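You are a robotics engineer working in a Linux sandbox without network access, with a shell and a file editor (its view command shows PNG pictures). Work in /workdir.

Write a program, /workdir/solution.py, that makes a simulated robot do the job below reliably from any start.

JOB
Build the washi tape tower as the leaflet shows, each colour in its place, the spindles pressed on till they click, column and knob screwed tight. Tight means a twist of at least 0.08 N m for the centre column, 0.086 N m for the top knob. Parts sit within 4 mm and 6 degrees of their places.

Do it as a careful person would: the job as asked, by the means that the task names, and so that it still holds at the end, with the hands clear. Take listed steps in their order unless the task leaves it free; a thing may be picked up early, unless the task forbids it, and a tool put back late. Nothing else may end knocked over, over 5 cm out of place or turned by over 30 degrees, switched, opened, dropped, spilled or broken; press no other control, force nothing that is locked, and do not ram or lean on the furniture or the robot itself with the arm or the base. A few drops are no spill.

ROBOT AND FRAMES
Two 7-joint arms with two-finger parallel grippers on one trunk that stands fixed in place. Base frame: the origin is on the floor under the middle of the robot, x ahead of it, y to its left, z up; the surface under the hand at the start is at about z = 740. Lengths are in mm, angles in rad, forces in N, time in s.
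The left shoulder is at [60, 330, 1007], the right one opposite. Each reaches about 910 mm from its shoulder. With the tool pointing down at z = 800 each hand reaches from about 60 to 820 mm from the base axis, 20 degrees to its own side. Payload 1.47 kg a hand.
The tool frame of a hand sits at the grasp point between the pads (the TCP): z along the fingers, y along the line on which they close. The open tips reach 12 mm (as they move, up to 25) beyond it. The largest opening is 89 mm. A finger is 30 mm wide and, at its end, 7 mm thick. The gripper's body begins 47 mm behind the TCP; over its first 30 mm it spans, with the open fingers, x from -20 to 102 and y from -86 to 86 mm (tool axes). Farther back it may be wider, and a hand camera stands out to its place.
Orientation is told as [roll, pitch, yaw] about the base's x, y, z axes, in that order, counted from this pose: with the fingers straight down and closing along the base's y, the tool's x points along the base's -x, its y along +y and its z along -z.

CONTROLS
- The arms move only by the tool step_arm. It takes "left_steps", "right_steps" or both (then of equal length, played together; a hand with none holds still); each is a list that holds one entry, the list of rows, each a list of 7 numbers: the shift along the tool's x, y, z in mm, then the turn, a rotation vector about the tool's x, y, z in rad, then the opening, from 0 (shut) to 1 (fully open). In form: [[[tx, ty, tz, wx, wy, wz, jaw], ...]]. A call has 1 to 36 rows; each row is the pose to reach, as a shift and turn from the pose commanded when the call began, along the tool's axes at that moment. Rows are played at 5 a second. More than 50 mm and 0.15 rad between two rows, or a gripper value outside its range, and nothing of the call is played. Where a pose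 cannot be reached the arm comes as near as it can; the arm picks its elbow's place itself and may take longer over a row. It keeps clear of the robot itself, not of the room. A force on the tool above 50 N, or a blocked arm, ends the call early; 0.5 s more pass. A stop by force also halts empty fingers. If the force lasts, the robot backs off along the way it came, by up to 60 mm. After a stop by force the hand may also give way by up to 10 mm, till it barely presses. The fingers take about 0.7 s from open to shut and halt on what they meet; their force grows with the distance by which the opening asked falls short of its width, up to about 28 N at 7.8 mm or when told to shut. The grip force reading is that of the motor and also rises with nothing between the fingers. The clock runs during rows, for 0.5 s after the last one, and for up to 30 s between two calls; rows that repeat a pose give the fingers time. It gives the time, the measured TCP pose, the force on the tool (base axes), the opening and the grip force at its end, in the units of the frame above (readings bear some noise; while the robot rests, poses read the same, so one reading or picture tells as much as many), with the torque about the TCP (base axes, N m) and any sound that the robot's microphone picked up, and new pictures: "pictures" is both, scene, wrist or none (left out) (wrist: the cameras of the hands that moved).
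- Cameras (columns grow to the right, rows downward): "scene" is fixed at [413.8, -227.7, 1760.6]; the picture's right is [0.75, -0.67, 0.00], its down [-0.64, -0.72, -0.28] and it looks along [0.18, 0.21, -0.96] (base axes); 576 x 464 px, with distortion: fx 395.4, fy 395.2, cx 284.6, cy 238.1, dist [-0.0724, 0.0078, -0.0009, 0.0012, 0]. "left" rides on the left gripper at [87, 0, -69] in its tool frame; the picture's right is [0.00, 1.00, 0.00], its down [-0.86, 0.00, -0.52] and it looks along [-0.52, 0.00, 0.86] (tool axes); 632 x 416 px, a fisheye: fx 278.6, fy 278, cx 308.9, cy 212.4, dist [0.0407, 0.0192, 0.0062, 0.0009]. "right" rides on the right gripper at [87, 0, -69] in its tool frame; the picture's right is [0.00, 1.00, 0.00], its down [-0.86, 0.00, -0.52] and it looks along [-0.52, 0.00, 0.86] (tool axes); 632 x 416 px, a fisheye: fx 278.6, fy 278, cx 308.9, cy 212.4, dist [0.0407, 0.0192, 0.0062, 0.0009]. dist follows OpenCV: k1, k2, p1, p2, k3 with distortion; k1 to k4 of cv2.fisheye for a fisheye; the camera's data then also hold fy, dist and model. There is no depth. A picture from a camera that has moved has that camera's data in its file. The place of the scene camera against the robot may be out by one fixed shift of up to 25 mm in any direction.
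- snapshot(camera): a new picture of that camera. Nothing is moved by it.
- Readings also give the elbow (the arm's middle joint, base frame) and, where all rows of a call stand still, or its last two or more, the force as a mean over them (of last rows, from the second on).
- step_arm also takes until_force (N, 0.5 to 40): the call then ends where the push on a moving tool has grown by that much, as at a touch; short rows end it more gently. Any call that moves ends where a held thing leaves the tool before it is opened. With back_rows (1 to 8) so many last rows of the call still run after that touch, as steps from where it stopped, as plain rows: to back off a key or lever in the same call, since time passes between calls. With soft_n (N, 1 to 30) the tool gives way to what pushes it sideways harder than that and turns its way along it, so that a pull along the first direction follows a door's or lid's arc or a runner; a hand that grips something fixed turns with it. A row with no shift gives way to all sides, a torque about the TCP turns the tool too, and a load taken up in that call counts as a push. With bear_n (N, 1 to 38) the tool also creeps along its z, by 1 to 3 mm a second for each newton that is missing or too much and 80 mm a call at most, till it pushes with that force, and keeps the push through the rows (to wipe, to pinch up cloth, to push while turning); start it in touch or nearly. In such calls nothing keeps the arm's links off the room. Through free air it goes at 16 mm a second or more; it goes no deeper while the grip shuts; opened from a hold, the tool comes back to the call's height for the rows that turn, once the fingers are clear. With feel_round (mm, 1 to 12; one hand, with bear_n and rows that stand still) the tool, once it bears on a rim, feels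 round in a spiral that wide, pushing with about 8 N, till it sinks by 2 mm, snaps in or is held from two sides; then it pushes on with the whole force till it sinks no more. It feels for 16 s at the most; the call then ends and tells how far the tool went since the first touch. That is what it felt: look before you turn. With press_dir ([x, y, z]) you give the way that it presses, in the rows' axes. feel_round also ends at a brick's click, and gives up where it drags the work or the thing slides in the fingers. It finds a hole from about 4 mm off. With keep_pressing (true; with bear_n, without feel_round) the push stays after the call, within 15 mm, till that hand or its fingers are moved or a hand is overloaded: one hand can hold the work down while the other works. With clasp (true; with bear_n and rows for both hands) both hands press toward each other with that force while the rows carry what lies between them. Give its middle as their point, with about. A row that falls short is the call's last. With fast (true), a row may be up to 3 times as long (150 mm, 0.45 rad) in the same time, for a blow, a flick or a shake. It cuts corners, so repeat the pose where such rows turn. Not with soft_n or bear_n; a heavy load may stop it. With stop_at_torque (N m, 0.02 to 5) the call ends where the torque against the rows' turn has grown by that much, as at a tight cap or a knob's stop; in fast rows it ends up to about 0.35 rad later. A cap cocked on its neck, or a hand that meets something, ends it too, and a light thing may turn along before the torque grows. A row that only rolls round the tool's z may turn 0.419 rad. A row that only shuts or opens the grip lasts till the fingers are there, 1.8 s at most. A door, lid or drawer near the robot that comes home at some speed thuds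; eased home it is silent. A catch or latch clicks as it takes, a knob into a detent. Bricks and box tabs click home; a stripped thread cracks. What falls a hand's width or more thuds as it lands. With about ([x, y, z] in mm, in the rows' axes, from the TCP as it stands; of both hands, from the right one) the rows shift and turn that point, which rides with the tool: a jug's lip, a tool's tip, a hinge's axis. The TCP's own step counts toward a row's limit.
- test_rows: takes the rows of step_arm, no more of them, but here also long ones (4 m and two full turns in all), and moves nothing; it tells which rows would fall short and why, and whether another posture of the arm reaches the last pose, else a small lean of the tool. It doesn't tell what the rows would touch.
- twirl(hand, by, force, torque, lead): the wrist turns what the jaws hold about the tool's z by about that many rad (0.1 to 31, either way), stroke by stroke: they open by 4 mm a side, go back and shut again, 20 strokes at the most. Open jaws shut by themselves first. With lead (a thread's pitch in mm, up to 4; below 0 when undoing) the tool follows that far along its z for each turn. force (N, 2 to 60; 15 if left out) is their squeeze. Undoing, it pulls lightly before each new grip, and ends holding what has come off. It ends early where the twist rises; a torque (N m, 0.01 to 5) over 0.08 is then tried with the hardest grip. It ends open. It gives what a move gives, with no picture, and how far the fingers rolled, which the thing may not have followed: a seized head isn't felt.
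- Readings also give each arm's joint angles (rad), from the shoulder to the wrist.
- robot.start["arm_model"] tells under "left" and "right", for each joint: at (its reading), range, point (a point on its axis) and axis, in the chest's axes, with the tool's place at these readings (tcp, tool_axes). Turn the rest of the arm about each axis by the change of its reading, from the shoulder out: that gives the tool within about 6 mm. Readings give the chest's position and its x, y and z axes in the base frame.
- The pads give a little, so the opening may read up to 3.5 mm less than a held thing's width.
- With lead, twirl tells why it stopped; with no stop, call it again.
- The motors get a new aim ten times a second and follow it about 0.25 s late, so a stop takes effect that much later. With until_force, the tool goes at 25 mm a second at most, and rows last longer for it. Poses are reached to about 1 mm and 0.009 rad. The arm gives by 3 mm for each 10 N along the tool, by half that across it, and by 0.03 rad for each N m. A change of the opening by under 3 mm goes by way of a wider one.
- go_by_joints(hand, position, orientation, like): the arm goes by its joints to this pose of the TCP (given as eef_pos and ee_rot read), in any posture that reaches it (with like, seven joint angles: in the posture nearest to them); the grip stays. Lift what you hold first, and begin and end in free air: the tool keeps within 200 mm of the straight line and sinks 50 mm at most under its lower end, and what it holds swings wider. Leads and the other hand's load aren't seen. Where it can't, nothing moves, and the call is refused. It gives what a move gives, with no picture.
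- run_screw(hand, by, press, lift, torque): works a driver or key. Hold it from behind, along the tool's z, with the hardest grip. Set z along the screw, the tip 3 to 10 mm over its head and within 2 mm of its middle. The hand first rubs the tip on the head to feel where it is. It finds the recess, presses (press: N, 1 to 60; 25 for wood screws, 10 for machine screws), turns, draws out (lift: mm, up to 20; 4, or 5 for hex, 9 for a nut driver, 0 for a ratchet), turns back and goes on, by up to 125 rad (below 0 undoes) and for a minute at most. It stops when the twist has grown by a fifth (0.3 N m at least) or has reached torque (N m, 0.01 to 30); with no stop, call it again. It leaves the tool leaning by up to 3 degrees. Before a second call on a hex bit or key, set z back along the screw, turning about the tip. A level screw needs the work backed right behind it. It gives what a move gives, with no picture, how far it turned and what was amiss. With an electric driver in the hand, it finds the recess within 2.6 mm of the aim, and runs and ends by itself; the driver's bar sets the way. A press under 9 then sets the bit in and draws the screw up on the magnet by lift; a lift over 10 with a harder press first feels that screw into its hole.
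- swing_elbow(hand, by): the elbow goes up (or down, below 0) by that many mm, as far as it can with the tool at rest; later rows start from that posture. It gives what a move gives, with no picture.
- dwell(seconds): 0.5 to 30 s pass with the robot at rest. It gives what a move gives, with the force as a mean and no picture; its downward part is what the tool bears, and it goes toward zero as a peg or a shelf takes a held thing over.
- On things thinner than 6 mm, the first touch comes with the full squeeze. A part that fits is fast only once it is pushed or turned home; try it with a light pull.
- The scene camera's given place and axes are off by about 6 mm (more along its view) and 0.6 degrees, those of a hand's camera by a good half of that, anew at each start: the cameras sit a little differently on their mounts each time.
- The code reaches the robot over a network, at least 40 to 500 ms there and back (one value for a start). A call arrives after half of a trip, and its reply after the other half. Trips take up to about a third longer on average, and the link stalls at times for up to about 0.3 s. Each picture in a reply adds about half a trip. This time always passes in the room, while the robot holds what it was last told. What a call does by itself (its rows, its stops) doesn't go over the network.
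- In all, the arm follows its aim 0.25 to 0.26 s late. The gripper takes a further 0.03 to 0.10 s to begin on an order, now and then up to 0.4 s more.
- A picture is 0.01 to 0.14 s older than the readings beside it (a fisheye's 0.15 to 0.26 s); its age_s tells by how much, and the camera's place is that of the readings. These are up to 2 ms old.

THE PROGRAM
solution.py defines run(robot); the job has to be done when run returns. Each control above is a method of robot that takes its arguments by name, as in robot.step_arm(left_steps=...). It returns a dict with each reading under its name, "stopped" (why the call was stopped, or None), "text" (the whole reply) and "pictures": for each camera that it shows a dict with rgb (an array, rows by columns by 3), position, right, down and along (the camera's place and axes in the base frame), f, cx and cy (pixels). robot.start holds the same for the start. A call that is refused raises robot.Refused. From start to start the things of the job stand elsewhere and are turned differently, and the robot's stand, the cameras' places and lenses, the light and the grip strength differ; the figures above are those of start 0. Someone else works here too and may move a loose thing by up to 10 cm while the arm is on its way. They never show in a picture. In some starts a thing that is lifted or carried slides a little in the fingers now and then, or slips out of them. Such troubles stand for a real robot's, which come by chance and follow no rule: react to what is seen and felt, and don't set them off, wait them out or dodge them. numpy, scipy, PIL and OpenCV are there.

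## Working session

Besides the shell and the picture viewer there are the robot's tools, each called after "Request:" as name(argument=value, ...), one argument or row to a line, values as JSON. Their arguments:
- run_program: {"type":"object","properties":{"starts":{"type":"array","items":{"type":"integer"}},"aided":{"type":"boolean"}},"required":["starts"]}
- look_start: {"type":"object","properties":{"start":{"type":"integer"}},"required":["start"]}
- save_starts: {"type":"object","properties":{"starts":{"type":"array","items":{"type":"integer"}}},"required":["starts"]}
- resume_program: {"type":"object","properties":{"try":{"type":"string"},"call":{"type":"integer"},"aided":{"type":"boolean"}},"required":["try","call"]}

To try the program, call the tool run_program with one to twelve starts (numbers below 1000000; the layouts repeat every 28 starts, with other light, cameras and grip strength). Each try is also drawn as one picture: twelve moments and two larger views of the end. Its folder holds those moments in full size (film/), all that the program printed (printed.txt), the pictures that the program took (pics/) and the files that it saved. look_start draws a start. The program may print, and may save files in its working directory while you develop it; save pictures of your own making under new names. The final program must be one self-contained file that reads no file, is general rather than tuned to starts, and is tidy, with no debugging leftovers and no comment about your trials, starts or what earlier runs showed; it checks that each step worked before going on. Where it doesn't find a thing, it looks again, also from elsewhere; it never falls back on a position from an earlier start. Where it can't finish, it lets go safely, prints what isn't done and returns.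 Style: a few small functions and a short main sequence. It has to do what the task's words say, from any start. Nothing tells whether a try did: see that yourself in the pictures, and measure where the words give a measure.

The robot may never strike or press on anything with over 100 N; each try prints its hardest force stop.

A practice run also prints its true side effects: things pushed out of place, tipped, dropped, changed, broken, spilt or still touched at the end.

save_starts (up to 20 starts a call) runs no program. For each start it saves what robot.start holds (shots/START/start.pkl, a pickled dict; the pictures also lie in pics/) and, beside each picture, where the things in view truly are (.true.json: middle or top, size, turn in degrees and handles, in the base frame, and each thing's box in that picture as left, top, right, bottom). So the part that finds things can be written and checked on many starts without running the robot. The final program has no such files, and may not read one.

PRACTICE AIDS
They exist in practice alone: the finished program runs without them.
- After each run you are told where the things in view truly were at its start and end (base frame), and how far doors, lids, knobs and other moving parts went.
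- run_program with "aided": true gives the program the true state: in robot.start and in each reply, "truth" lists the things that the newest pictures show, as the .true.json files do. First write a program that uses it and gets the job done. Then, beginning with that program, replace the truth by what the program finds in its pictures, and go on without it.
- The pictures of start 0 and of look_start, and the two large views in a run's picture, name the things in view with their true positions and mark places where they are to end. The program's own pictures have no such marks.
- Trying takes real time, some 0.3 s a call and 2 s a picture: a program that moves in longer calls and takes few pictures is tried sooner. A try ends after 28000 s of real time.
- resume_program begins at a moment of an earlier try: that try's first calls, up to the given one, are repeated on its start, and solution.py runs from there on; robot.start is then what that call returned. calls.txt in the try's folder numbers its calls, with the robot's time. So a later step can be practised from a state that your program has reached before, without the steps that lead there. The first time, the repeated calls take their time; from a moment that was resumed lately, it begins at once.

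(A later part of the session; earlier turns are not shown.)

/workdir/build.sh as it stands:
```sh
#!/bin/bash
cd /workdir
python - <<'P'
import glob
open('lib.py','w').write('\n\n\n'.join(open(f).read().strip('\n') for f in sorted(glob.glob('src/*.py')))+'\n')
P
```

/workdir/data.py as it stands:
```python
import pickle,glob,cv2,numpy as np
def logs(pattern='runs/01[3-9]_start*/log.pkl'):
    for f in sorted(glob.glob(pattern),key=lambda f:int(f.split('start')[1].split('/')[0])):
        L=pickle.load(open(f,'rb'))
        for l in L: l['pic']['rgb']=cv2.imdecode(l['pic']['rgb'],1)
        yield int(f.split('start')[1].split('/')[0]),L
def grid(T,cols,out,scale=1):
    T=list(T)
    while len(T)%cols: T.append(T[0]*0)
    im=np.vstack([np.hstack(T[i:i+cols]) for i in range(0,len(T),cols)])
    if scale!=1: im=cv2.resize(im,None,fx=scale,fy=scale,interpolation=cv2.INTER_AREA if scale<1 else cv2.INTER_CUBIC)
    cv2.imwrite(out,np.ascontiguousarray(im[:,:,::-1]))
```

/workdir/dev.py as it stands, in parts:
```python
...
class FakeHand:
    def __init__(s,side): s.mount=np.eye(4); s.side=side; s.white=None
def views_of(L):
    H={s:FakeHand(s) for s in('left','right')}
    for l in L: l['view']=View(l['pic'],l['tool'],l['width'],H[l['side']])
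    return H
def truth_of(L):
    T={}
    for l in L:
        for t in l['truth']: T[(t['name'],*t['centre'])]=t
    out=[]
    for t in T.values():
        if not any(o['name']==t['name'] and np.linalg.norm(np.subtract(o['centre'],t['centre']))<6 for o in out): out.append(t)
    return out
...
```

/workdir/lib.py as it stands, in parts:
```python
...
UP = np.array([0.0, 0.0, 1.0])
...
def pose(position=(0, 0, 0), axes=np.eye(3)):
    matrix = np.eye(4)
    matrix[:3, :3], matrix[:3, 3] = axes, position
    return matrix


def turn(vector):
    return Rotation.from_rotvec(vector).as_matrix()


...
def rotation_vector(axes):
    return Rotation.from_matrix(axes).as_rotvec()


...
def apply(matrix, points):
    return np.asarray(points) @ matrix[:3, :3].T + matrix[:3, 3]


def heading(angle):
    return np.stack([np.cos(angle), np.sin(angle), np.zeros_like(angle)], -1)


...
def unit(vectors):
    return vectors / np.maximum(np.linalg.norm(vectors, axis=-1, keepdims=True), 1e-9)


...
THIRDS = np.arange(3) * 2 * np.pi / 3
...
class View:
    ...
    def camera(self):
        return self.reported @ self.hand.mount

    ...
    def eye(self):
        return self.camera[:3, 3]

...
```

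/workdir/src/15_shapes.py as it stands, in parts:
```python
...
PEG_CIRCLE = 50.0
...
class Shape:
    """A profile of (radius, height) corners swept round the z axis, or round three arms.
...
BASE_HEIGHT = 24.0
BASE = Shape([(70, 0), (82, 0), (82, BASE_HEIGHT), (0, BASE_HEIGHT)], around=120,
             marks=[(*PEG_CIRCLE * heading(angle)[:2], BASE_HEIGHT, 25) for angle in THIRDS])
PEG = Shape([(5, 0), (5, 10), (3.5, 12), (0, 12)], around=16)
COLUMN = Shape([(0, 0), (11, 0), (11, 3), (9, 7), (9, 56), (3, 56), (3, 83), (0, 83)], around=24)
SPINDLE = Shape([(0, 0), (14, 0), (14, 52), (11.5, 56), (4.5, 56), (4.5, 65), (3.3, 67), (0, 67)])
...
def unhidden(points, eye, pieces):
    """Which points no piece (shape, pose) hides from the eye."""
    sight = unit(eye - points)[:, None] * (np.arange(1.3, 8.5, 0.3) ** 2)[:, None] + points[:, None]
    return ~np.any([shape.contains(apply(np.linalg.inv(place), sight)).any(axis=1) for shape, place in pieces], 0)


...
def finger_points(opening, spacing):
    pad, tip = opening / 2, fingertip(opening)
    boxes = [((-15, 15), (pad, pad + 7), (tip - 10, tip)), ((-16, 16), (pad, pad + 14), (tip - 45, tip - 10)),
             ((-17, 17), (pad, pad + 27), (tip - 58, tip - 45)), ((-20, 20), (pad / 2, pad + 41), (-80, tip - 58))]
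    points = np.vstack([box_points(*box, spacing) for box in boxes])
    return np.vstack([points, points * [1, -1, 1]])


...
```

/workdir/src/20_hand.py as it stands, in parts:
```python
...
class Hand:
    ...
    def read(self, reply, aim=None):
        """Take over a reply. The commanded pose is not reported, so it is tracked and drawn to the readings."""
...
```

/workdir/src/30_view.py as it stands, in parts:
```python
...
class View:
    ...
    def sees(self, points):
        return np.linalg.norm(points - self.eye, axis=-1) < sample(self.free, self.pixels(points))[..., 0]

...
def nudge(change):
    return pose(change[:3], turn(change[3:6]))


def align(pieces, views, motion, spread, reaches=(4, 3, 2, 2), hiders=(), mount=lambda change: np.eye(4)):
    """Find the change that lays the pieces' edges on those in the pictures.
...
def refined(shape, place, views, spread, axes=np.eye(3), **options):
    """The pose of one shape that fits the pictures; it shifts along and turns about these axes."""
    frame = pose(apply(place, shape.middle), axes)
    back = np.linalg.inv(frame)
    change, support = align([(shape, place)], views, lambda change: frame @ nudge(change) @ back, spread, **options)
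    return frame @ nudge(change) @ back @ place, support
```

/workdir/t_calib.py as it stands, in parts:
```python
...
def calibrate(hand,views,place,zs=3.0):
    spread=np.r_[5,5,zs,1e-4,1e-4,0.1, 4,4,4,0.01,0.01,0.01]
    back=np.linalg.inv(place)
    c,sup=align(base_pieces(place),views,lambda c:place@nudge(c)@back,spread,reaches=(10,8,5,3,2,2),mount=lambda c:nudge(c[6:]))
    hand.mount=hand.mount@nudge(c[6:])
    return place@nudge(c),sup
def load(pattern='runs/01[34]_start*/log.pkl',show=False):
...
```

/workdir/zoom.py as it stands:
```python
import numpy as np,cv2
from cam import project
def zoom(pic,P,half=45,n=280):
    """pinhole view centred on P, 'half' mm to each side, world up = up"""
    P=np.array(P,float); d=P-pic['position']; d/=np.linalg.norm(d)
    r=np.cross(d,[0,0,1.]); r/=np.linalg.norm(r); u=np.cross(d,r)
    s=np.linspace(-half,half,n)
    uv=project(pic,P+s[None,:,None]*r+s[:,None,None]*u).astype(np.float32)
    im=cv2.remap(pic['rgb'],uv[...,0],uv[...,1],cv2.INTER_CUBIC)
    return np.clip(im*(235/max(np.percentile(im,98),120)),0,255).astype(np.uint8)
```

View /workdir/view/a.png

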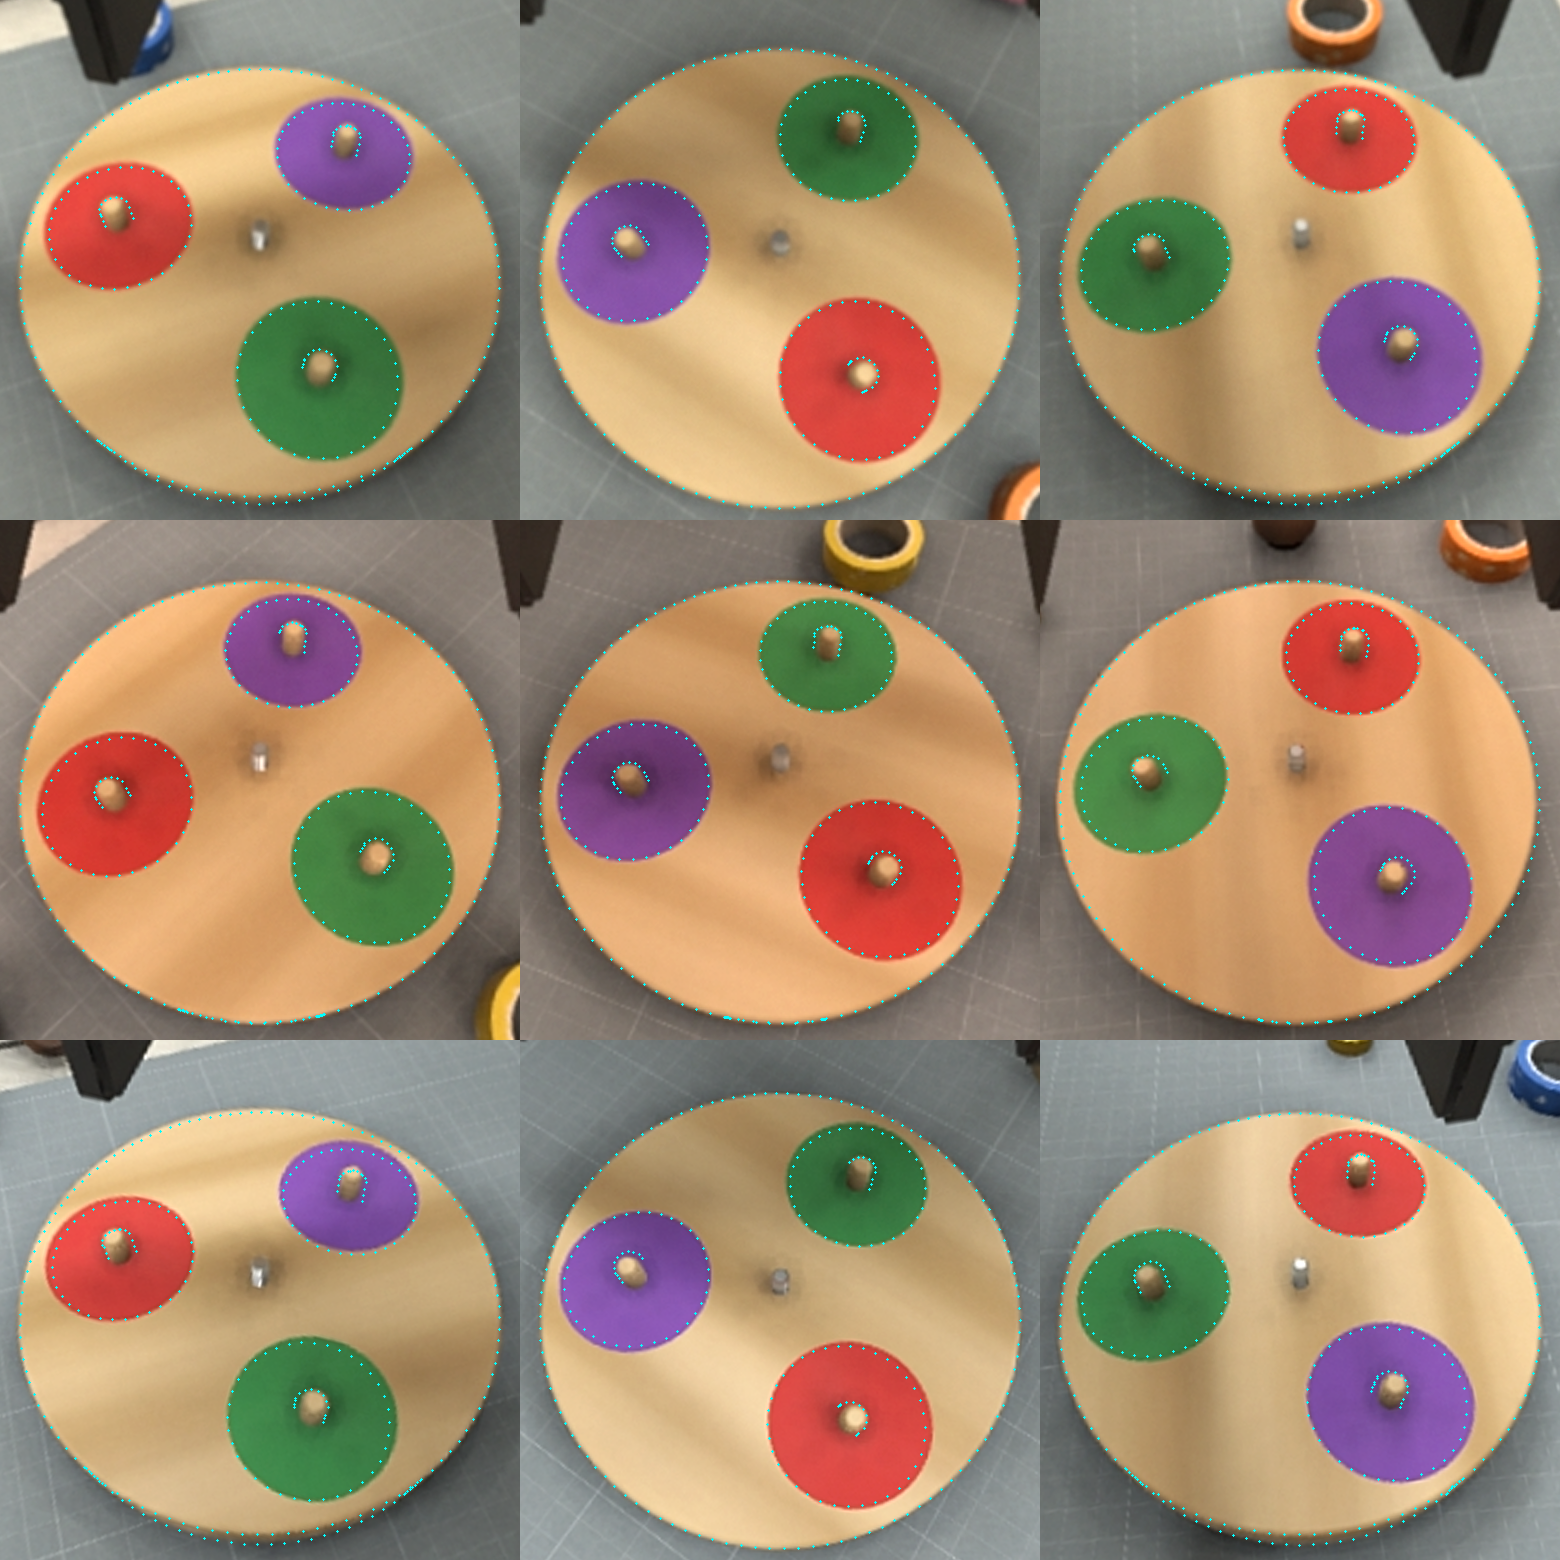

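```bash
cd /workdir && python -c "
from t_calib import *
from zoom import zoom
I=[]
for s,L in logs('runs/014_start[1245]/log.pkl'):
    b=np.array([t for t in truth_of(L) if 'base' in t['name']][0]['centre'])
    views_of(L)
    C=[l for l in L if l['tag'].startswith('close') and l['view'].sees(np.array([b+[0,0,0.],b]))[0]]
    C.sort(key=lambda l:abs(np.linalg.norm(l['view'].eye[:2]-b[:2])-230))
    for l in C[:2]:
        d=l['view'].eye-b; d[2]=0; r=np.cross(UP,unit(d))
        I.append(zoom(l['pic'],b+unit(d)*20,95,480))
grid(I[:6],3,'view/a.png')
"
```

```text
(no output)
```

View /workdir/view/a.png

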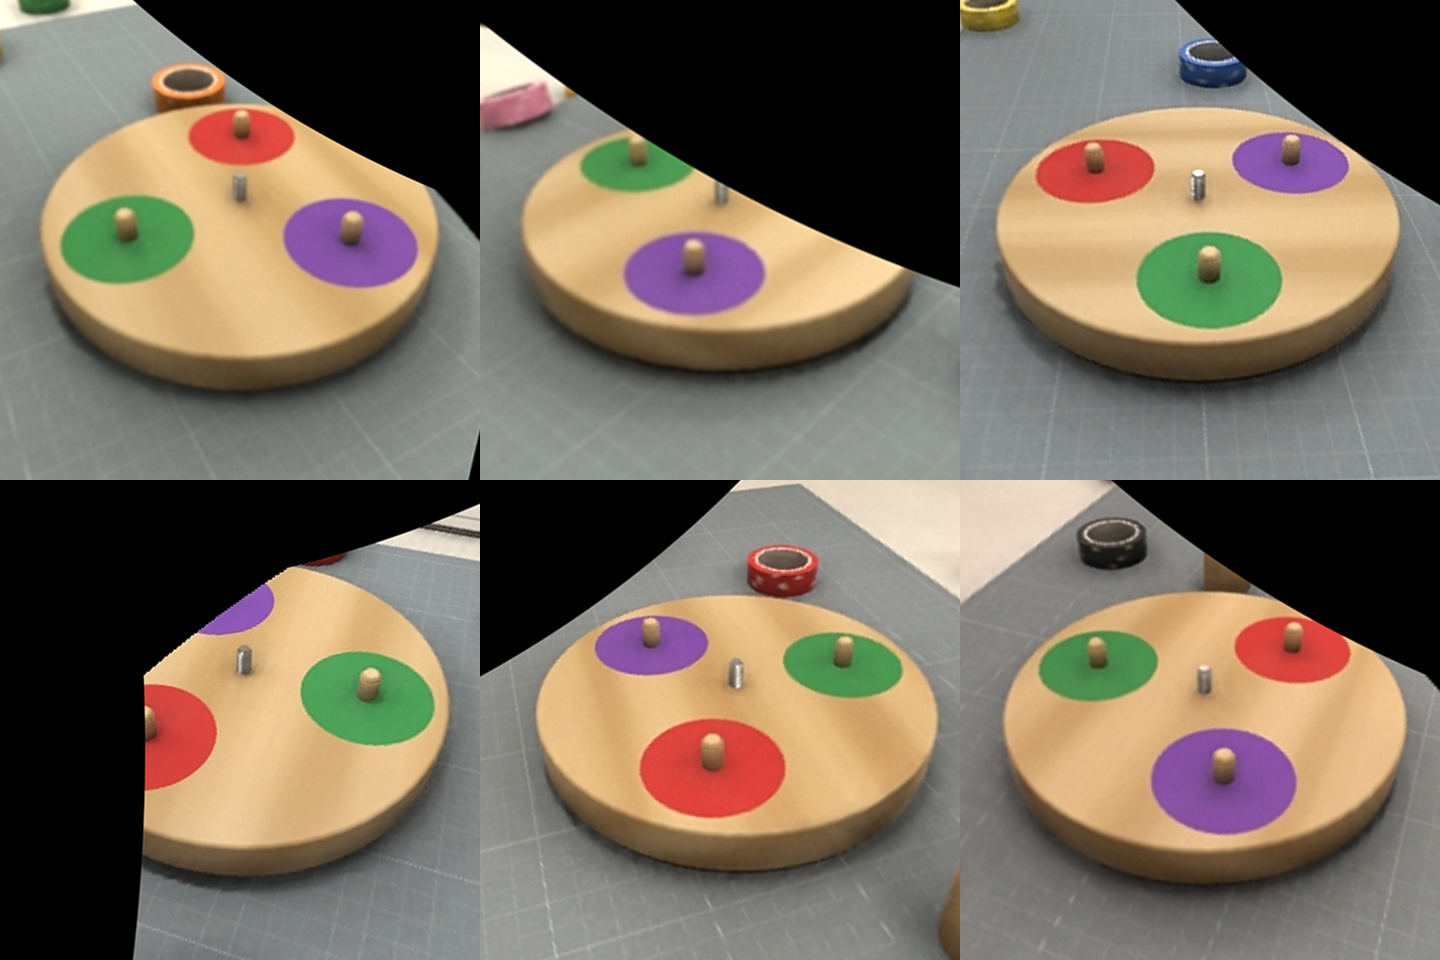

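```bash
cd /workdir && cat > t_dims.py <<'E'
from t_calib import *
import t_calib
D=[]
for s,L,H,T,p in load('runs/014_start[2569]/log.pkl'):
    for side,h in H.items(): D.append((h,[l['view'] for l in L if l['side']==side and l['tag'] in('survey','calib')],p))
def mk(R,cr,ch,bot,disc,pr,ph):
    return (Shape([(70,bot),(R,bot),(R,24-ch),(R-cr,24),(0,24)],around=120,marks=[(*50*heading(a)[:2],24,disc) for a in THIRDS]),
            Shape([(pr,0),(pr,ph-2),(pr-1.5,ph),(0,ph)],around=16))
def ev(x):
    B,P=mk(*x); out=[]
    for i,(h,V,place) in enumerate(D):
        pcs=[(B,place)]+[(P,place@pose(50*heading(a)+UP*24)) for a in THIRDS]; back=np.linalg.inv(place)
        c,sup=align(pcs,V,lambda c:place@nudge(c)@back,np.r_[5,5,3,1e-4,1e-4,.1,4,4,4,.01,.01,.01],reaches=(4,2,2),mount=lambda c:nudge(c[6:]))
        h.mount=h.mount@nudge(c[6:]); D[i]=(h,V,place@nudge(c)); out.append((sup,D[i][2][2,3]))
    return np.mean(out,0),np.std(out,0)
x=np.array([82,1.5,1.5,4,26,4,12.]); st=np.array([.3,.5,.5,1,.2,.3,.5]); ev(x);best=ev(x)
print(best)
for it in range(3):
    for k in range(len(x)):
        for sg in(1,-1):
            ok=False
            while True:
                y=x.copy(); y[k]+=sg*st[k]
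                if y[k]<=0: break
                e=ev(y)
                if e[0][0]>best[0][0]+5e-4: x,best,ok=y,e,True
                else: break
            if ok: break
    st*=0.6; print(x.round(2),best)
E
time python t_dims.py
```

```text
(array([7.33528751e-01, 7.49806113e+02]), array([0.02984662, 0.91283648]))
[81.7  1.   1.5  7.  25.8  3.7 12. ] (array([  0.78921509, 750.41711185]), array([0.03457575, 0.93148963]))
[81.7  1.   1.5  7.  25.8  3.7 12. ] (array([  0.78921509, 750.41711185]), array([0.03457575, 0.93148963]))
[81.59  1.    1.5   7.   25.8   3.7  12.  ] (array([  0.78974177, 750.53502468]), array([0.03532898, 0.94794273]))
real	0m35.920s
user	0m35.757s
sys	0m0.352s
```

```bash
cd /workdir && python - <<'E'
s=open('src/15_shapes.py').read()
a=s.index('BASE = Shape'); b=s.index('COLUMN = ')
s=s[:a]+'''BASE = Shape([(70, 6), (81.8, 6), (81.8, 22.5), (80.7, BASE_HEIGHT), (0, BASE_HEIGHT)], around=120,
             marks=[(*PEG_CIRCLE * heading(angle)[:2], BASE_HEIGHT, 25.8) for angle in THIRDS])
PEG = Shape([(3.8, 0), (3.8, 10), (2.3, 12), (0, 12)], around=16)
'''+s[b:]
open('src/15_shapes.py','w').write(s)
E
./build.sh; cat > t_lens.py <<'E'
from t_calib import *
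for s,L in logs('runs/01[34]_start*/log.pkl'):
    H=views_of(L); T=truth_of(L); b=[t for t in T if 'base' in t['name']][0]
    p0=pose([*b['centre'][:2],749],turn(UP*np.radians(b['yaw']-90))); P=[]; out=''
    for side,h in H.items():
        V=[l['view'] for l in L if l['side']==side and l['tag'] in('survey','calib')]
        p,sup=calibrate(h,V,p0,0.05); p,sup=calibrate(h,V,p,0.05); P.append(p)
        per=[refined(BASE,p,[v],np.r_[3,3,3,1e-4,1e-4,.05])[0][:3,3]-p[:3,3] for v in V[-3:]]
        f0=V[0].lens['f']; fy=V[0].lens['fy']; res=[]
        for k in(0.99,1,1.01):
            for v in V: v.lens['f']=f0*k; v.lens['fy']=fy*k
            m=h.mount.copy(); res.append(calibrate(h,V,p,0.05)[1]); h.mount=m
        out+=f' | {side[0]} sup {np.round(res,2)} per-view {np.abs(per).max(0).round(2)}'
    print(s,'err',(P[0]-p0)[:2,3].round(1),'l-r',(P[0]-P[1])[:2,3].round(2),round(np.degrees(rotation_vector(P[0][:3,:3]@P[1][:3,:3].T)[2]),2),out)
E
python t_lens.py
```

```text
1 err [1.2 0.8] l-r [0.89 0.47] -0.04  | l sup [0.8  0.86 0.83] per-view [0.13 0.1  0.55] | r sup [0.78 0.81 0.78] per-view [0.11 0.16 0.6 ]
2 err [ 0.3 -1.2] l-r [ 0.9  -1.06] -0.18  | l sup [0.71 0.75 0.75] per-view [0.17 0.13 0.2 ] | r sup [0.76 0.79 0.72] per-view [0.42 0.11 0.73]
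4 err [1.2 0.8] l-r [0.42 0.68] -0.1  | l sup [0.72 0.75 0.74] per-view [0.26 0.68 1.61] | r sup [0.74 0.76 0.72] per-view [0.89 0.4  2.55]
5 err [1.  0.9] l-r [0.03 0.84] -0.01  | l sup [0.7  0.81 0.84] per-view [0.18 0.23 0.28] | r sup [0.72 0.78 0.72] per-view [0.72 1.01 0.96]
6 err [1.4 0.6] l-r [0.4 0.5] -0.19  | l sup [0.78 0.8  0.76] per-view [0.32 0.23 1.09] | r sup [0.74 0.75 0.71] per-view [0.15 0.53 1.66]
8 err [-0.   1.2] l-r [-0.49  0.62] 0.2  | l sup [0.67 0.72 0.75] per-view [0.34 0.48 0.23] | r sup [0.65 0.67 0.63] per-view [0.29 0.61 1.2 ]
9 err [-0.5  0.8] l-r [-1.16 -0.46] -0.2  | l sup [0.64 0.69 0.73] per-view [0.16 0.33 1.47] | r sup [0.73 0.78 0.75] per-view [0.2  0.54 0.79]
10 err [ 1.8 -0.3] l-r [ 1.28 -0.09] -0.28  | l sup [0.62 0.67 0.71] per-view [0.69 1.25 0.72] | r sup [0.7  0.74 0.72] per-view [0.12 0.13 2.42]
12 err [-1.2  0.4] l-r [-0.97 -0.66] -0.05  | l sup [0.72 0.78 0.74] per-view [0.5  0.2  0.36] | r sup [0.73 0.82 0.82] per-view [0.21 0.15 0.51]
19 err [1.2 0.9] l-r [0.68 0.8 ] -0.08  | l sup [0.79 0.85 0.81] per-view [0.23 0.18 0.79] | r sup [0.77 0.81 0.79] per-view [0.1  0.08 0.69]
21 err [0.1 1. ] l-r [0.02 0.23] -0.34  | l sup [0.77 0.83 0.83] per-view [0.36 0.19 0.35] | r sup [0.68 0.71 0.71] per-view [0.7  0.1  1.94]
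23 err [ 0.1 -1.2] l-r [ 0.68 -1.16] -0.07  | l sup [0.8  0.82 0.79] per-view [0.12 0.14 0.23] | r sup [0.75 0.78 0.73] per-view [0.35 0.14 1.24]
24 err [-0.9  0.6] l-r [-0.94 -0.24] -0.14  | l sup [0.66 0.72 0.71] per-view [0.89 0.07 1.44] | r sup [0.72 0.79 0.77] per-view [0.07 0.07 0.08]
```

```bash
cd /workdir && cat > src/30_view.py <<'E'
# ---------------------------------------------------------------- pictures

CAMERA_SPREAD = np.array([4, 4, 4, 0.01, 0.01, 0.01, 0.01, 2, 2, 0.01])


def sample(image, pixels):
    pixels = np.float32(pixels)
    flat = pixels.reshape(-1, pixels.shape[-2], 2)
    return cv2.remap(image, flat, None, cv2.INTER_LINEAR).reshape(*pixels.shape[:-1], -1)


def nudge(change):
    return pose(change[:3], turn(change[3:6]))


class View:
    """One picture of a hand camera, with the pose and the opening of that hand."""

    def __init__(self, picture, tool, opening, hand):
        self.lens, self.tool, self.opening, self.hand = picture, tool, opening, hand
        axes = np.column_stack([picture[name] for name in ("right", "down", "along")])
        self.reported = pose(picture["position"], turn(rotation_vector(axes)))
        self.rgb = cv2.GaussianBlur(np.float32(picture["rgb"]), (0, 0), 0.6)
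        self.correct(hand.correction)
        self.mask_gripper()

    def correct(self, correction):
        """Apply errors of the camera's data: shift (3), turn (3), focal length, centre (2) and distortion."""
        self.camera = self.reported @ nudge(correction)
        self.eye = self.camera[:3, 3]
        self.focal = np.array([self.lens["f"], self.lens["fy"]]) * (1 + correction[6])
        self.centre = np.array([self.lens["cx"], self.lens["cy"]]) + correction[7:9]
        self.distortion = np.r_[self.lens["dist"][::-1], 1] + [0, 0, 0, correction[9], 0]

    def pixels(self, points):
        local = (points - self.eye) @ self.camera[:3, :3]
        side = np.hypot(local[..., 0], local[..., 1]) + 1e-9
        angle = np.arctan2(side, local[..., 2])
        scale = angle * np.polyval(self.distortion, angle ** 2) / side
        return local[..., :2] * scale[..., None] * self.focal + self.centre

    def mask_gripper(self):
        """For each pixel, how far the camera sees before its own gripper is in the way."""
        height, width = self.rgb.shape[:2]
        depth = np.full((height, width), 5000, np.float32)
        points = apply(self.tool, finger_points(self.opening, 1.2))
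        u, v = np.rint(self.pixels(points)).astype(int).T
        inside = (u >= 0) & (u < width) & (v >= 0) & (v < height)
        np.minimum.at(depth, (v[inside], u[inside]), np.linalg.norm(points - self.eye, axis=1)[inside])
        v, u = np.ogrid[:height, :width]
        depth[(np.hypot(u - self.centre[0], v - self.centre[1]) > 1.1 * self.focal[0]) | (v > 0.9 * height) | (v < 2)] = 0
        self.free = cv2.erode(depth, np.ones((7, 7), np.uint8))

    def sees(self, points):
        return np.linalg.norm(points - self.eye, axis=-1) < sample(self.free, self.pixels(points))[..., 0]

    def outline(self, pieces, hiders=()):
        """Visible edges of the pieces (shape, pose), as points, directions and lengths."""
        found = []
        for shape, place in pieces:
            edges = shape.outline(apply(np.linalg.inv(place), self.eye))
            found.append(np.column_stack([apply(place, edges[:, :3]), edges[:, 3:6] @ place[:3, :3].T, edges[:, 12]]))
        found = np.vstack(found)
        found = found[self.sees(found[:, :3]) & unhidden(found[:, :3], self.eye, [*pieces, *hiders])]
        return found[:, :3], found[:, 3:6], found[:, 6]

    def match(self, points, directions, reach):
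        """The picture's edge next to each model edge: its pixel, its normal and its contrast."""
        start = self.pixels(points)
        normal = unit(self.pixels(points + 0.2 * directions) - start)[:, ::-1] * [1, -1]
        steps = np.arange(-reach - 1, reach + 1.1, 0.5)
        line = sample(self.rgb, start[:, None] + steps[:, None] * normal[:, None])
        slope = np.linalg.norm(line[:, 2:] - line[:, :-2], axis=2)
        before, here, after = slope[:, :-2], slope[:, 1:-1], slope[:, 2:]
        contrast = here / (line[:, 2:-2].mean(axis=2) + 25) * (here >= before) * (here > after)
        best = np.arange(len(points)), np.argmax(np.minimum(contrast, 0.25) / (1 + (steps[2:-2] / reach) ** 2), axis=1)
        fraction = (after - before)[best] / np.maximum(2 * (2 * here - before - after)[best], 1e-6)
        offset = steps[2:-2][best[1]] + 0.5 * np.clip(fraction, -1, 1)
        return start + offset[:, None] * normal, normal, contrast[best]


def align(pieces, views, motion, spread, reaches=(4, 3, 2, 2), hiders=()):
    """Find the change that lays the pieces' edges on those in the pictures.

    motion(change) gives the pieces' displacement, and spread how large each entry of the change may be.
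    Returns the change and the share of the outline that the pictures bear out.
    """
    change, support = np.zeros(len(spread)), 0.0
    for reach in reaches:
        matches, now = [], motion(change)
        for view in views:
            points, directions, lengths = view.outline([(shape, now @ place) for shape, place in pieces], hiders)
            if len(points) > 8:
                pixel, normal, contrast = view.match(points, directions, reach)
                matches.append((view, apply(np.linalg.inv(now), points), pixel, normal, contrast, lengths))
        if not matches:
            return change, 0.0

        def misfit(trial):
            moved = motion(trial)
            return np.concatenate([np.sum((view.pixels(apply(moved, points)) - pixel) * normal, axis=1)
                                   for view, points, pixel, normal, _, _ in matches])

        contrast, length = (np.concatenate([match[k] for match in matches]) for k in (4, 5))
        strength, error, step = np.minimum(contrast / 0.12, 1), misfit(change), np.zeros(len(spread))
        slopes = np.column_stack([misfit(change + 1e-3 * row) - error for row in np.diag(spread)]) * 1e3
        for _ in range(4):
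            weight = strength / (1 + ((error + slopes @ step) / (0.25 * reach)) ** 2) ** 2
            step = -np.linalg.solve(slopes.T @ (weight[:, None] * slopes) + np.eye(len(spread)),
                                    slopes.T @ (weight * error) + change / spread)
        change = change + step * spread
        support = np.average(strength * np.exp(-((error + slopes @ step) / 0.8) ** 2), weights=length)
    return change, support


def refined(shape, place, views, spread, axes=np.eye(3), **options):
    """The pose of one shape that fits the pictures; it shifts along and turns about these axes."""
    frame = pose(apply(place, shape.middle), axes)
    back = np.linalg.inv(frame)
    change, support = align([(shape, place)], views, lambda change: frame @ nudge(change) @ back, spread, **options)
    return frame @ nudge(change) @ back @ place, support
E
./build.sh; sed -i 's/s.mount=np.eye(4)/s.correction=np.zeros(10)/' dev.py
cat > t_calib.py <<'E'
from dev import *
def base_pieces(place): return [(BASE,place)]+[(PEG,place@pose(PEG_CIRCLE*heading(a)+UP*24)) for a in THIRDS]
def calibrate(hand,views,place,zs=0.05,cs=CAMERA_SPREAD):
    back=np.linalg.inv(place)
    def motion(c):
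        for v in views: v.correct(c[6:])
        return place@nudge(c)@back
    c,sup=align(base_pieces(place),views,motion,np.r_[5,5,zs,1e-4,1e-4,0.1,cs],reaches=(10,8,5,3,2,2,2))
    hand.correction=c[6:]
    return motion(c)@place,sup
def load(pattern='runs/01[34]_start*/log.pkl'):
  for s,L in logs(pattern):
    H=views_of(L); T=truth_of(L); b=[t for t in T if 'base' in t['name']][0]
    p0=pose([*b['centre'][:2],749],turn(UP*np.radians(b['yaw']-90)))
    for side,h in H.items():
        V=[l['view'] for l in L if l['side']==side and l['tag'] in('survey','calib')]
        p,sup=calibrate(h,V,p0)
    for l in L: l['view'].correct(l['view'].hand.correction); l['view'].mask_gripper()
    yield s,L,H,T,p
E
cat > t_lens.py <<'E'
from t_calib import *
np.set_printoptions(suppress=True,linewidth=200)
for s,L in logs('runs/01[34]_start*/log.pkl'):
    H=views_of(L); T=truth_of(L); b=[t for t in T if 'base' in t['name']][0]
    p0=pose([*b['centre'][:2],749],turn(UP*np.radians(b['yaw']-90))); P=[]; out=''
    for side,h in H.items():
        V=[l['view'] for l in L if l['side']==side and l['tag'] in('survey','calib')]
        p,sup=calibrate(h,V,p0); P.append(p); c=h.correction
        per=[refined(BASE,p,[v],np.r_[3,3,3,1e-4,1e-4,.05])[0][:3,3]-p[:3,3] for v in V[-3:]]
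        out+=f' | {side[0]} sup {sup:.2f} pv {np.abs(per).max(0).round(1)} lens {(c[6:]*[100,1,1,100]).round(1)}'
    print(s,'err',(P[0]-p0)[:2,3].round(1),'l-r',(P[0]-P[1])[:2,3].round(2),round(np.degrees(rotation_vector(P[0][:3,:3]@P[1][:3,:3].T)[2]),2),out)
E
python t_lens.py
```

```text
1 err [1.2 0.8] l-r [0.86 0.51] 0.02  | l sup 0.86 pv [0.1 0.1 0.5] lens [ 0.2  0.8 -0.   0. ] | r sup 0.84 pv [0.1 0.1 0.5] lens [ 0.5 -1.7 -1.1 -0.3]
2 err [ 0.3 -1.2] l-r [ 0.89 -0.98] -0.08  | l sup 0.76 pv [0.2 0.2 0.2] lens [0.2 0.6 0.5 0.2] | r sup 0.83 pv [0.3 0.1 0.7] lens [ 0.6 -1.2 -1.3 -0.7]
4 err [1.1 0.8] l-r [0.29 0.75] -0.1  | l sup 0.75 pv [0.4 0.7 1.4] lens [-0.1  0.6 -0.2  0.3] | r sup 0.78 pv [0.8 0.4 2.5] lens [ 0.1 -1.2 -1.1 -0.1]
5 err [1.1 1. ] l-r [0.2  0.92] 0.06  | l sup 0.85 pv [0.3 0.4 0.3] lens [ 0.5 -0.3  1.   0.2] | r sup 0.78 pv [0.7 1.  1. ] lens [ 0.3  0.7 -0.3 -0.3]
6 err [1.4 0.6] l-r [0.46 0.62] -0.22  | l sup 0.80 pv [0.3 0.3 1. ] lens [-0.2  0.8  0.1  0.1] | r sup 0.77 pv [0.2 0.3 1.5] lens [ 0.1 -2.3 -0.5 -0.1]
8 err [0.3 1.4] l-r [-0.19  1.12] 0.27  | l sup 0.79 pv [0.3 0.5 0.6] lens [ 0.2 -0.1 -1.4  0.9] | r sup 0.71 pv [0.1 1.1 0.7] lens [ 0.4 -0.2 -3.  -0.6]
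9 err [-0.2  1. ] l-r [-0.87 -0.13] 0.12  | l sup 0.75 pv [0.4 0.5 0.3] lens [ 0.9  2.5 -0.6  0.5] | r sup 0.84 pv [0.2 0.5 0.4] lens [ 0.4 -4.5 -0.6  0.1]
10 err [ 1.9 -0.1] l-r [1.31 0.21] 0.01  | l sup 0.72 pv [0.7 1.2 0.4] lens [ 0.6  2.2 -0.7  0.6] | r sup 0.77 pv [0.2 0.1 2.4] lens [ 0.2 -0.4 -2.5 -0.2]
12 err [-1.2  0.4] l-r [-1.09 -0.57] 0.02  | l sup 0.79 pv [0.5 0.2 0.4] lens [ 0.2  0.5 -0.4 -0.2] | r sup 0.83 pv [0.1 0.2 0.2] lens [ 0.4 -1.   0.1  0.1]
19 err [1.2 0.9] l-r [0.6  0.86] 0.05  | l sup 0.86 pv [0.2 0.2 0.8] lens [ 0.2 -0.1 -1.4 -0.2] | r sup 0.84 pv [0.1 0.  0.3] lens [ 0.7 -2.9 -0.6 -0.1]
21 err [0.1 1. ] l-r [-0.01  0.28] -0.23  | l sup 0.84 pv [0.3 0.2 0.3] lens [ 0.1  1.2 -0.8  0.3] | r sup 0.72 pv [0.7 0.1 1.9] lens [-0.  -1.2 -1.3  0.5]
23 err [ 0.1 -1.2] l-r [ 0.65 -1.05] -0.0  | l sup 0.83 pv [0.1 0.1 0.2] lens [ 0.1  0.2 -0.6 -0.1] | r sup 0.81 pv [0.2 0.3 1.2] lens [ 0.4 -1.  -2.1 -0.3]
24 err [-0.9  0.6] l-r [-1.06 -0.13] -0.03  | l sup 0.73 pv [0.9 0.1 1.2] lens [ 0.5  1.5 -0.5 -0.1] | r sup 0.80 pv [0.1 0.2 0.3] lens [-0.1 -0.4 -0.7  0.4]
```

```bash
cd /workdir && cat > t_pv.py <<'E'
from t_calib import *
np.set_printoptions(suppress=True,linewidth=200)
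for s,L in logs('runs/01[34]_start*/log.pkl'):
    if s not in(4,5,10,21,8): continue
    H=views_of(L); T=truth_of(L); b=[t for t in T if 'base' in t['name']][0]
    p0=pose([*b['centre'][:2],749],turn(UP*np.radians(b['yaw']-90)))
    for side,h in H.items():
        LL=[l for l in L if l['side']==side and l['tag'] in('survey','calib')]
        V=[l['view'] for l in LL]
        p,sup=calibrate(h,V,p0)
        print(s,side,p0[:2,3])
        for l in LL[2:]:
            v=l['view']; q,sup=refined(BASE,p,[v],np.r_[3,3,3,1e-4,1e-4,.05])
            m=np.linalg.inv(l['tool'])@v.reported
            print('   ',l['tag'],l['tool'][:3,3].round(1),(q-p)[:3,3].round(1),round(sup,2),'age',l['pic']['age_s'],np.round(l['joints'],2),m[:3,3].round(1))
E
python t_pv.py
```

```text
4 left [632. -39.]
    survey [659.7  90.3 980.7] [0.3 0.3 0.3] 0.85 age 0.234 [ 0.85  0.31 -0.5   1.84  0.26  0.54 -0.18] [ 87.2  -1.  -69.5]
    survey [ 480.2   89.5 1000. ] [ 0.2 -0.1 -0.9] 0.83 age 0.218 [ 0.98 -0.17 -0.44  2.19 -0.1   0.85  0.08] [ 87.1  -1.1 -69.5]
    calib [597.7 -15.5 879.9] [ 0.4 -0.7  1.4] 0.9 age 0.215 [ 0.76  0.67 -0.26  1.36  0.18  1.13 -2.1 ] [ 85.5   0.5 -69.9]
    calib [598.1 -17.2 880.1] [-0.2 -0.1  0. ] 0.93 age 0.222 [ 0.99  0.76 -0.62  1.34  0.44  1.18 -0.24] [ 87.1  -1.2 -69.8]
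    calib [598.1 -16.8 880. ] [-0.1  0.2  0.1] 0.92 age 0.209 [ 1.16  0.89 -0.94  1.32  0.71  1.28  1.64] [ 87.7   1.  -69.5]
4 right [632. -39.]
    survey [659.2 -90.6 981. ] [ 0.6 -0.4  0.5] 0.94 age 0.227 [ 0.48  0.27 -0.11  1.86  0.07  0.52 -0.05] [ 87.7   0.5 -70. ]
    survey [479.8 -89.8 999.8] [ 0.1 -0.1 -0.4] 0.94 age 0.224 [ 0.56 -0.15 -0.04  2.18 -0.01  0.86  0.01] [ 87.2   0.5 -70.4]
    calib [631.4 -38.4 880.9] [0.8 0.4 2.5] 0.95 age 0.221 [ 0.44  0.66  0.04  1.36 -0.03  1.12 -1.98] [ 86.1   0.2 -70.2]
    calib [630.7 -39.2 879.5] [-0.1  0.1  0.1] 0.95 age 0.241 [ 0.68  0.68 -0.3   1.35  0.21  1.13 -0.12] [ 87.2   0.4 -70.4]
    calib [630.5 -40.1 880.9] [-0.  -0.1  0.1] 0.94 age 0.228 [ 0.92  0.77 -0.68  1.34  0.49  1.2   1.74] [ 86.6  -0.2 -70.1]
5 left [ 632. -139.]
    survey [659.8  89.5 981.1] [ 0.2 -0.2 -0.3] 0.86 age 0.245 [ 0.34  0.27  0.04  1.85 -0.04  0.52  0.03] [ 87.4  -1.4 -69.6]
    survey [478.6  91.7 999.4] [-0.  -0.7 -1. ] 0.87 age 0.219 [ 0.39 -0.16  0.12  2.19  0.04  0.85 -0.04] [ 87.2  -1.5 -69.9]
    calib [556.7 -75.4 881.3] [ 0.2  0.1 -0. ] 0.91 age 0.25 [ 0.48  0.69  0.3   1.34 -0.21  1.14 -1.89] [ 85.6   0.6 -69.9]
    calib [555.1 -75.1 879.2] [-0.1 -0.1  0.1] 0.96 age 0.231 [ 0.74  0.66 -0.07  1.36  0.05  1.12 -0.03] [ 86.6  -1.5 -70.2]
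    calib [554.5 -75.4 879.8] [-0.3  0.4  0.3] 0.9 age 0.244 [ 0.97  0.7  -0.4   1.35  0.28  1.14  1.85] [ 87.8   0.2 -69.7]
5 right [ 632. -139.]
    survey [659.8 -90.  980.5] [-0.  -0.1  0.1] 0.96 age 0.183 [ 0.78  0.3  -0.43  1.85  0.24  0.53 -0.16] [ 87.7   0.1 -70. ]
    survey [ 478.3  -89.7 1000.7] [ 0.1 -0.2 -0.4] 0.89 age 0.18 [ 0.9  -0.17 -0.36  2.19 -0.09  0.86  0.07] [ 87.8   0.2 -70.2]
    calib [ 631.1 -139.   880. ] [ 0.7 -1.   1. ] 0.96 age 0.193 [ 0.61  0.55 -0.36  1.57  0.21  1.06 -2.13] [ 86.1   0.6 -70.4]
    calib [ 631.8 -137.2  880.1] [-0.   0.1 -0. ] 0.95 age 0.183 [ 0.87  0.64 -0.7   1.56  0.45  1.1  -0.27] [ 87.4   0.2 -70.3]
    calib [ 631.6 -138.3  880.8] [-0.1 -0.   0. ] 0.95 age 0.197 [ 1.06  0.81 -1.03  1.53  0.72  1.22  1.58] [ 86.6  -0.8 -70.2]
8 left [ 632. -139.]
    survey [661.6  89.6 978.8] [0.2 0.1 0. ] 0.86 age 0.18 [ 0.56  0.29 -0.19  1.84  0.11  0.52 -0.07] [ 86.5  -0.7 -69.9]
    survey [ 477.4   91.  1000.2] [-0.2 -0.6 -0.3] 0.79 age 0.17 [ 0.65 -0.16 -0.12  2.2  -0.03  0.85  0.03] [ 86.1  -0.8 -69.8]
    calib [554.2 -74.5 880.8] [ 0.3  0.  -0.1] 0.79 age 0.169 [ 0.62  0.66  0.1   1.36 -0.06  1.12 -1.97] [ 86.6   1.1 -69.9]
    calib [557.  -77.2 879.7] [-0.1 -0.3  0.6] 0.91 age 0.181 [ 0.86  0.69 -0.25  1.33  0.18  1.14 -0.1 ] [ 85.6  -0.3 -70. ]
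    calib [555.5 -75.7 881.3] [-0.2  0.5  0.4] 0.87 age 0.193 [ 1.09  0.75 -0.6   1.34  0.43  1.18  1.77] [ 87.2  -0.4 -70. ]
8 right [ 632. -139.]
    survey [659.8 -90.3 979.6] [ 0.3 -0.2 -0.2] 0.92 age 0.245 [ 0.76  0.3  -0.42  1.85  0.22  0.53 -0.14] [ 87.6  -0.5 -69.9]
    survey [ 476.2  -93.  1000.5] [-0.2  0.1  0.1] 0.84 age 0.235 [ 0.88 -0.18 -0.34  2.2  -0.08  0.85  0.05] [ 87.5  -0.2 -69.9]
    calib [ 629.9 -138.1  877.9] [0.1 0.1 0.7] 0.9 age 0.246 [ 0.61  0.55 -0.35  1.58  0.21  1.05 -2.13] [ 87.    0.5 -70.3]
    calib [ 632.9 -138.3  880.8] [-0.1  1.1 -0.2] 0.93 age 0.235 [ 0.86  0.64 -0.7   1.56  0.45  1.1  -0.27] [ 86.8  -0.1 -70.2]
    calib [ 632.6 -138.7  880.4] [-0.1  0.1 -0.2] 0.92 age 0.247 [ 1.06  0.8  -1.03  1.53  0.71  1.22  1.59] [ 86.5  -0.3 -70.1]
10 left [638. -47.]
    survey [659.8  90.9 981.3] [-0.1 -0.  -0.4] 0.84 age 0.182 [ 0.26  0.27  0.12  1.86 -0.05  0.52  0.03] [ 87.4  -0.8 -69.1]
    survey [480.5  89.6 999.4] [ 0.3 -0.3 -0.8] 0.78 age 0.202 [ 0.32 -0.15  0.19  2.19  0.04  0.85 -0.02] [ 87.7  -1.1 -69.8]
    calib [595.7 -21.5 880.7] [-0.  -0.1  0.4] 0.9 age 0.212 [ 0.33  0.7   0.36  1.34 -0.25  1.15 -1.86] [ 85.4  -0.2 -69.7]
    calib [595.9 -19.5 879.4] [-0.2 -0.1 -0.2] 0.9 age 0.198 [ 0.6   0.66 -0.03  1.36  0.02  1.12 -0.01] [ 87.4  -1.1 -69.7]
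    calib [595.9 -20.1 880. ] [-0.7  1.2  0.3] 0.87 age 0.188 [ 0.83  0.7  -0.36  1.35  0.25  1.14  1.87] [ 87.2   1.2 -69.8]
10 right [638. -47.]
    survey [663.  -91.5 981.6] [ 0.4 -0.8 -0.8] 0.93 age 0.224 [ 0.47  0.28 -0.1   1.84  0.07  0.52 -0.05] [ 87.3   0.6 -70.2]
    survey [482.2 -90.9 999.7] [ 0.2  0.  -0.6] 0.94 age 0.22 [ 0.55 -0.15 -0.03  2.18 -0.01  0.85  0.  ] [ 87.2   0.7 -70. ]
    calib [634.  -47.5 880.9] [-0.2 -0.1  2.4] 0.93 age 0.217 [ 0.43  0.66  0.04  1.36 -0.03  1.12 -1.98] [ 86.   -0.1 -70.3]
    calib [633.5 -48.1 880.9] [-0.   0.  -0.1] 0.94 age 0.216 [ 0.68  0.68 -0.31  1.35  0.22  1.14 -0.13] [ 86.9   0.8 -70.1]
    calib [633.3 -47.8 879.9] [-0.  0. -0.] 0.91 age 0.216 [ 0.91  0.76 -0.66  1.35  0.48  1.19  1.75] [ 87.   -0.6 -70.3]
21 left [632.  11.]
    survey [659.5  87.7 978.8] [-0.1 -0.  -0.4] 0.91 age 0.218 [ 0.82  0.31 -0.47  1.85  0.25  0.53 -0.17] [ 86.5  -0.3 -70. ]
    survey [462.1  90.2 999.3] [ 0.  -0.   0.1] 0.8 age 0.222 [ 0.95 -0.03 -0.41  1.98 -0.01  1.18  0.01] [ 86.3  -0.6 -69.8]
    calib [616.   18.5 879.1] [ 0.1 -0.2  0.3] 0.88 age 0.212 [ 0.68  0.67 -0.24  1.36  0.16  1.13 -2.09] [ 86.2   0.5 -69.6]
    calib [618.4  17.9 879.7] [-0.3 -0.  -0.2] 0.94 age 0.227 [ 0.92  0.74 -0.6   1.35  0.43  1.17 -0.23] [ 86.2  -0.6 -69.7]
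    calib [618.4  18.8 879.8] [ 0.   0.1 -0.2] 0.91 age 0.231 [ 1.08  0.87 -0.9   1.32  0.67  1.26  1.65] [ 87.8  -0.  -69.8]
21 right [632.  11.]
    survey [661.8 -88.  978.6] [ 0.1 -0.1 -0.2] 0.89 age 0.208 [ 0.47  0.28 -0.1   1.85  0.04  0.51 -0.02] [ 87.4  -0.5 -69.8]
    survey [ 458.9  -92.9 1001.6] [-0.   1.1  0.5] 0.68 age 0.176 [ 0.55 -0.04 -0.02  1.98  0.    1.2  -0.  ] [ 87.1  -0.2 -70.4]
    calib [609.9  -1.9 879.4] [ 0.7 -0.   1.9] 0.89 age 0.189 [ 0.45  0.67  0.12  1.35 -0.08  1.13 -1.96] [ 86.7   0.4 -70. ]
    calib [610.3  -1.4 880.2] [-0.   0.1  0.2] 0.94 age 0.204 [ 0.7   0.68 -0.24  1.35  0.17  1.13 -0.09] [ 87.2  -0.1 -69.9]
    calib [609.7  -2.7 879.2] [-0.  -0.  -0.1] 0.88 age 0.181 [ 0.94  0.75 -0.59  1.35  0.42  1.18  1.78] [ 86.    0.1 -70. ]
```

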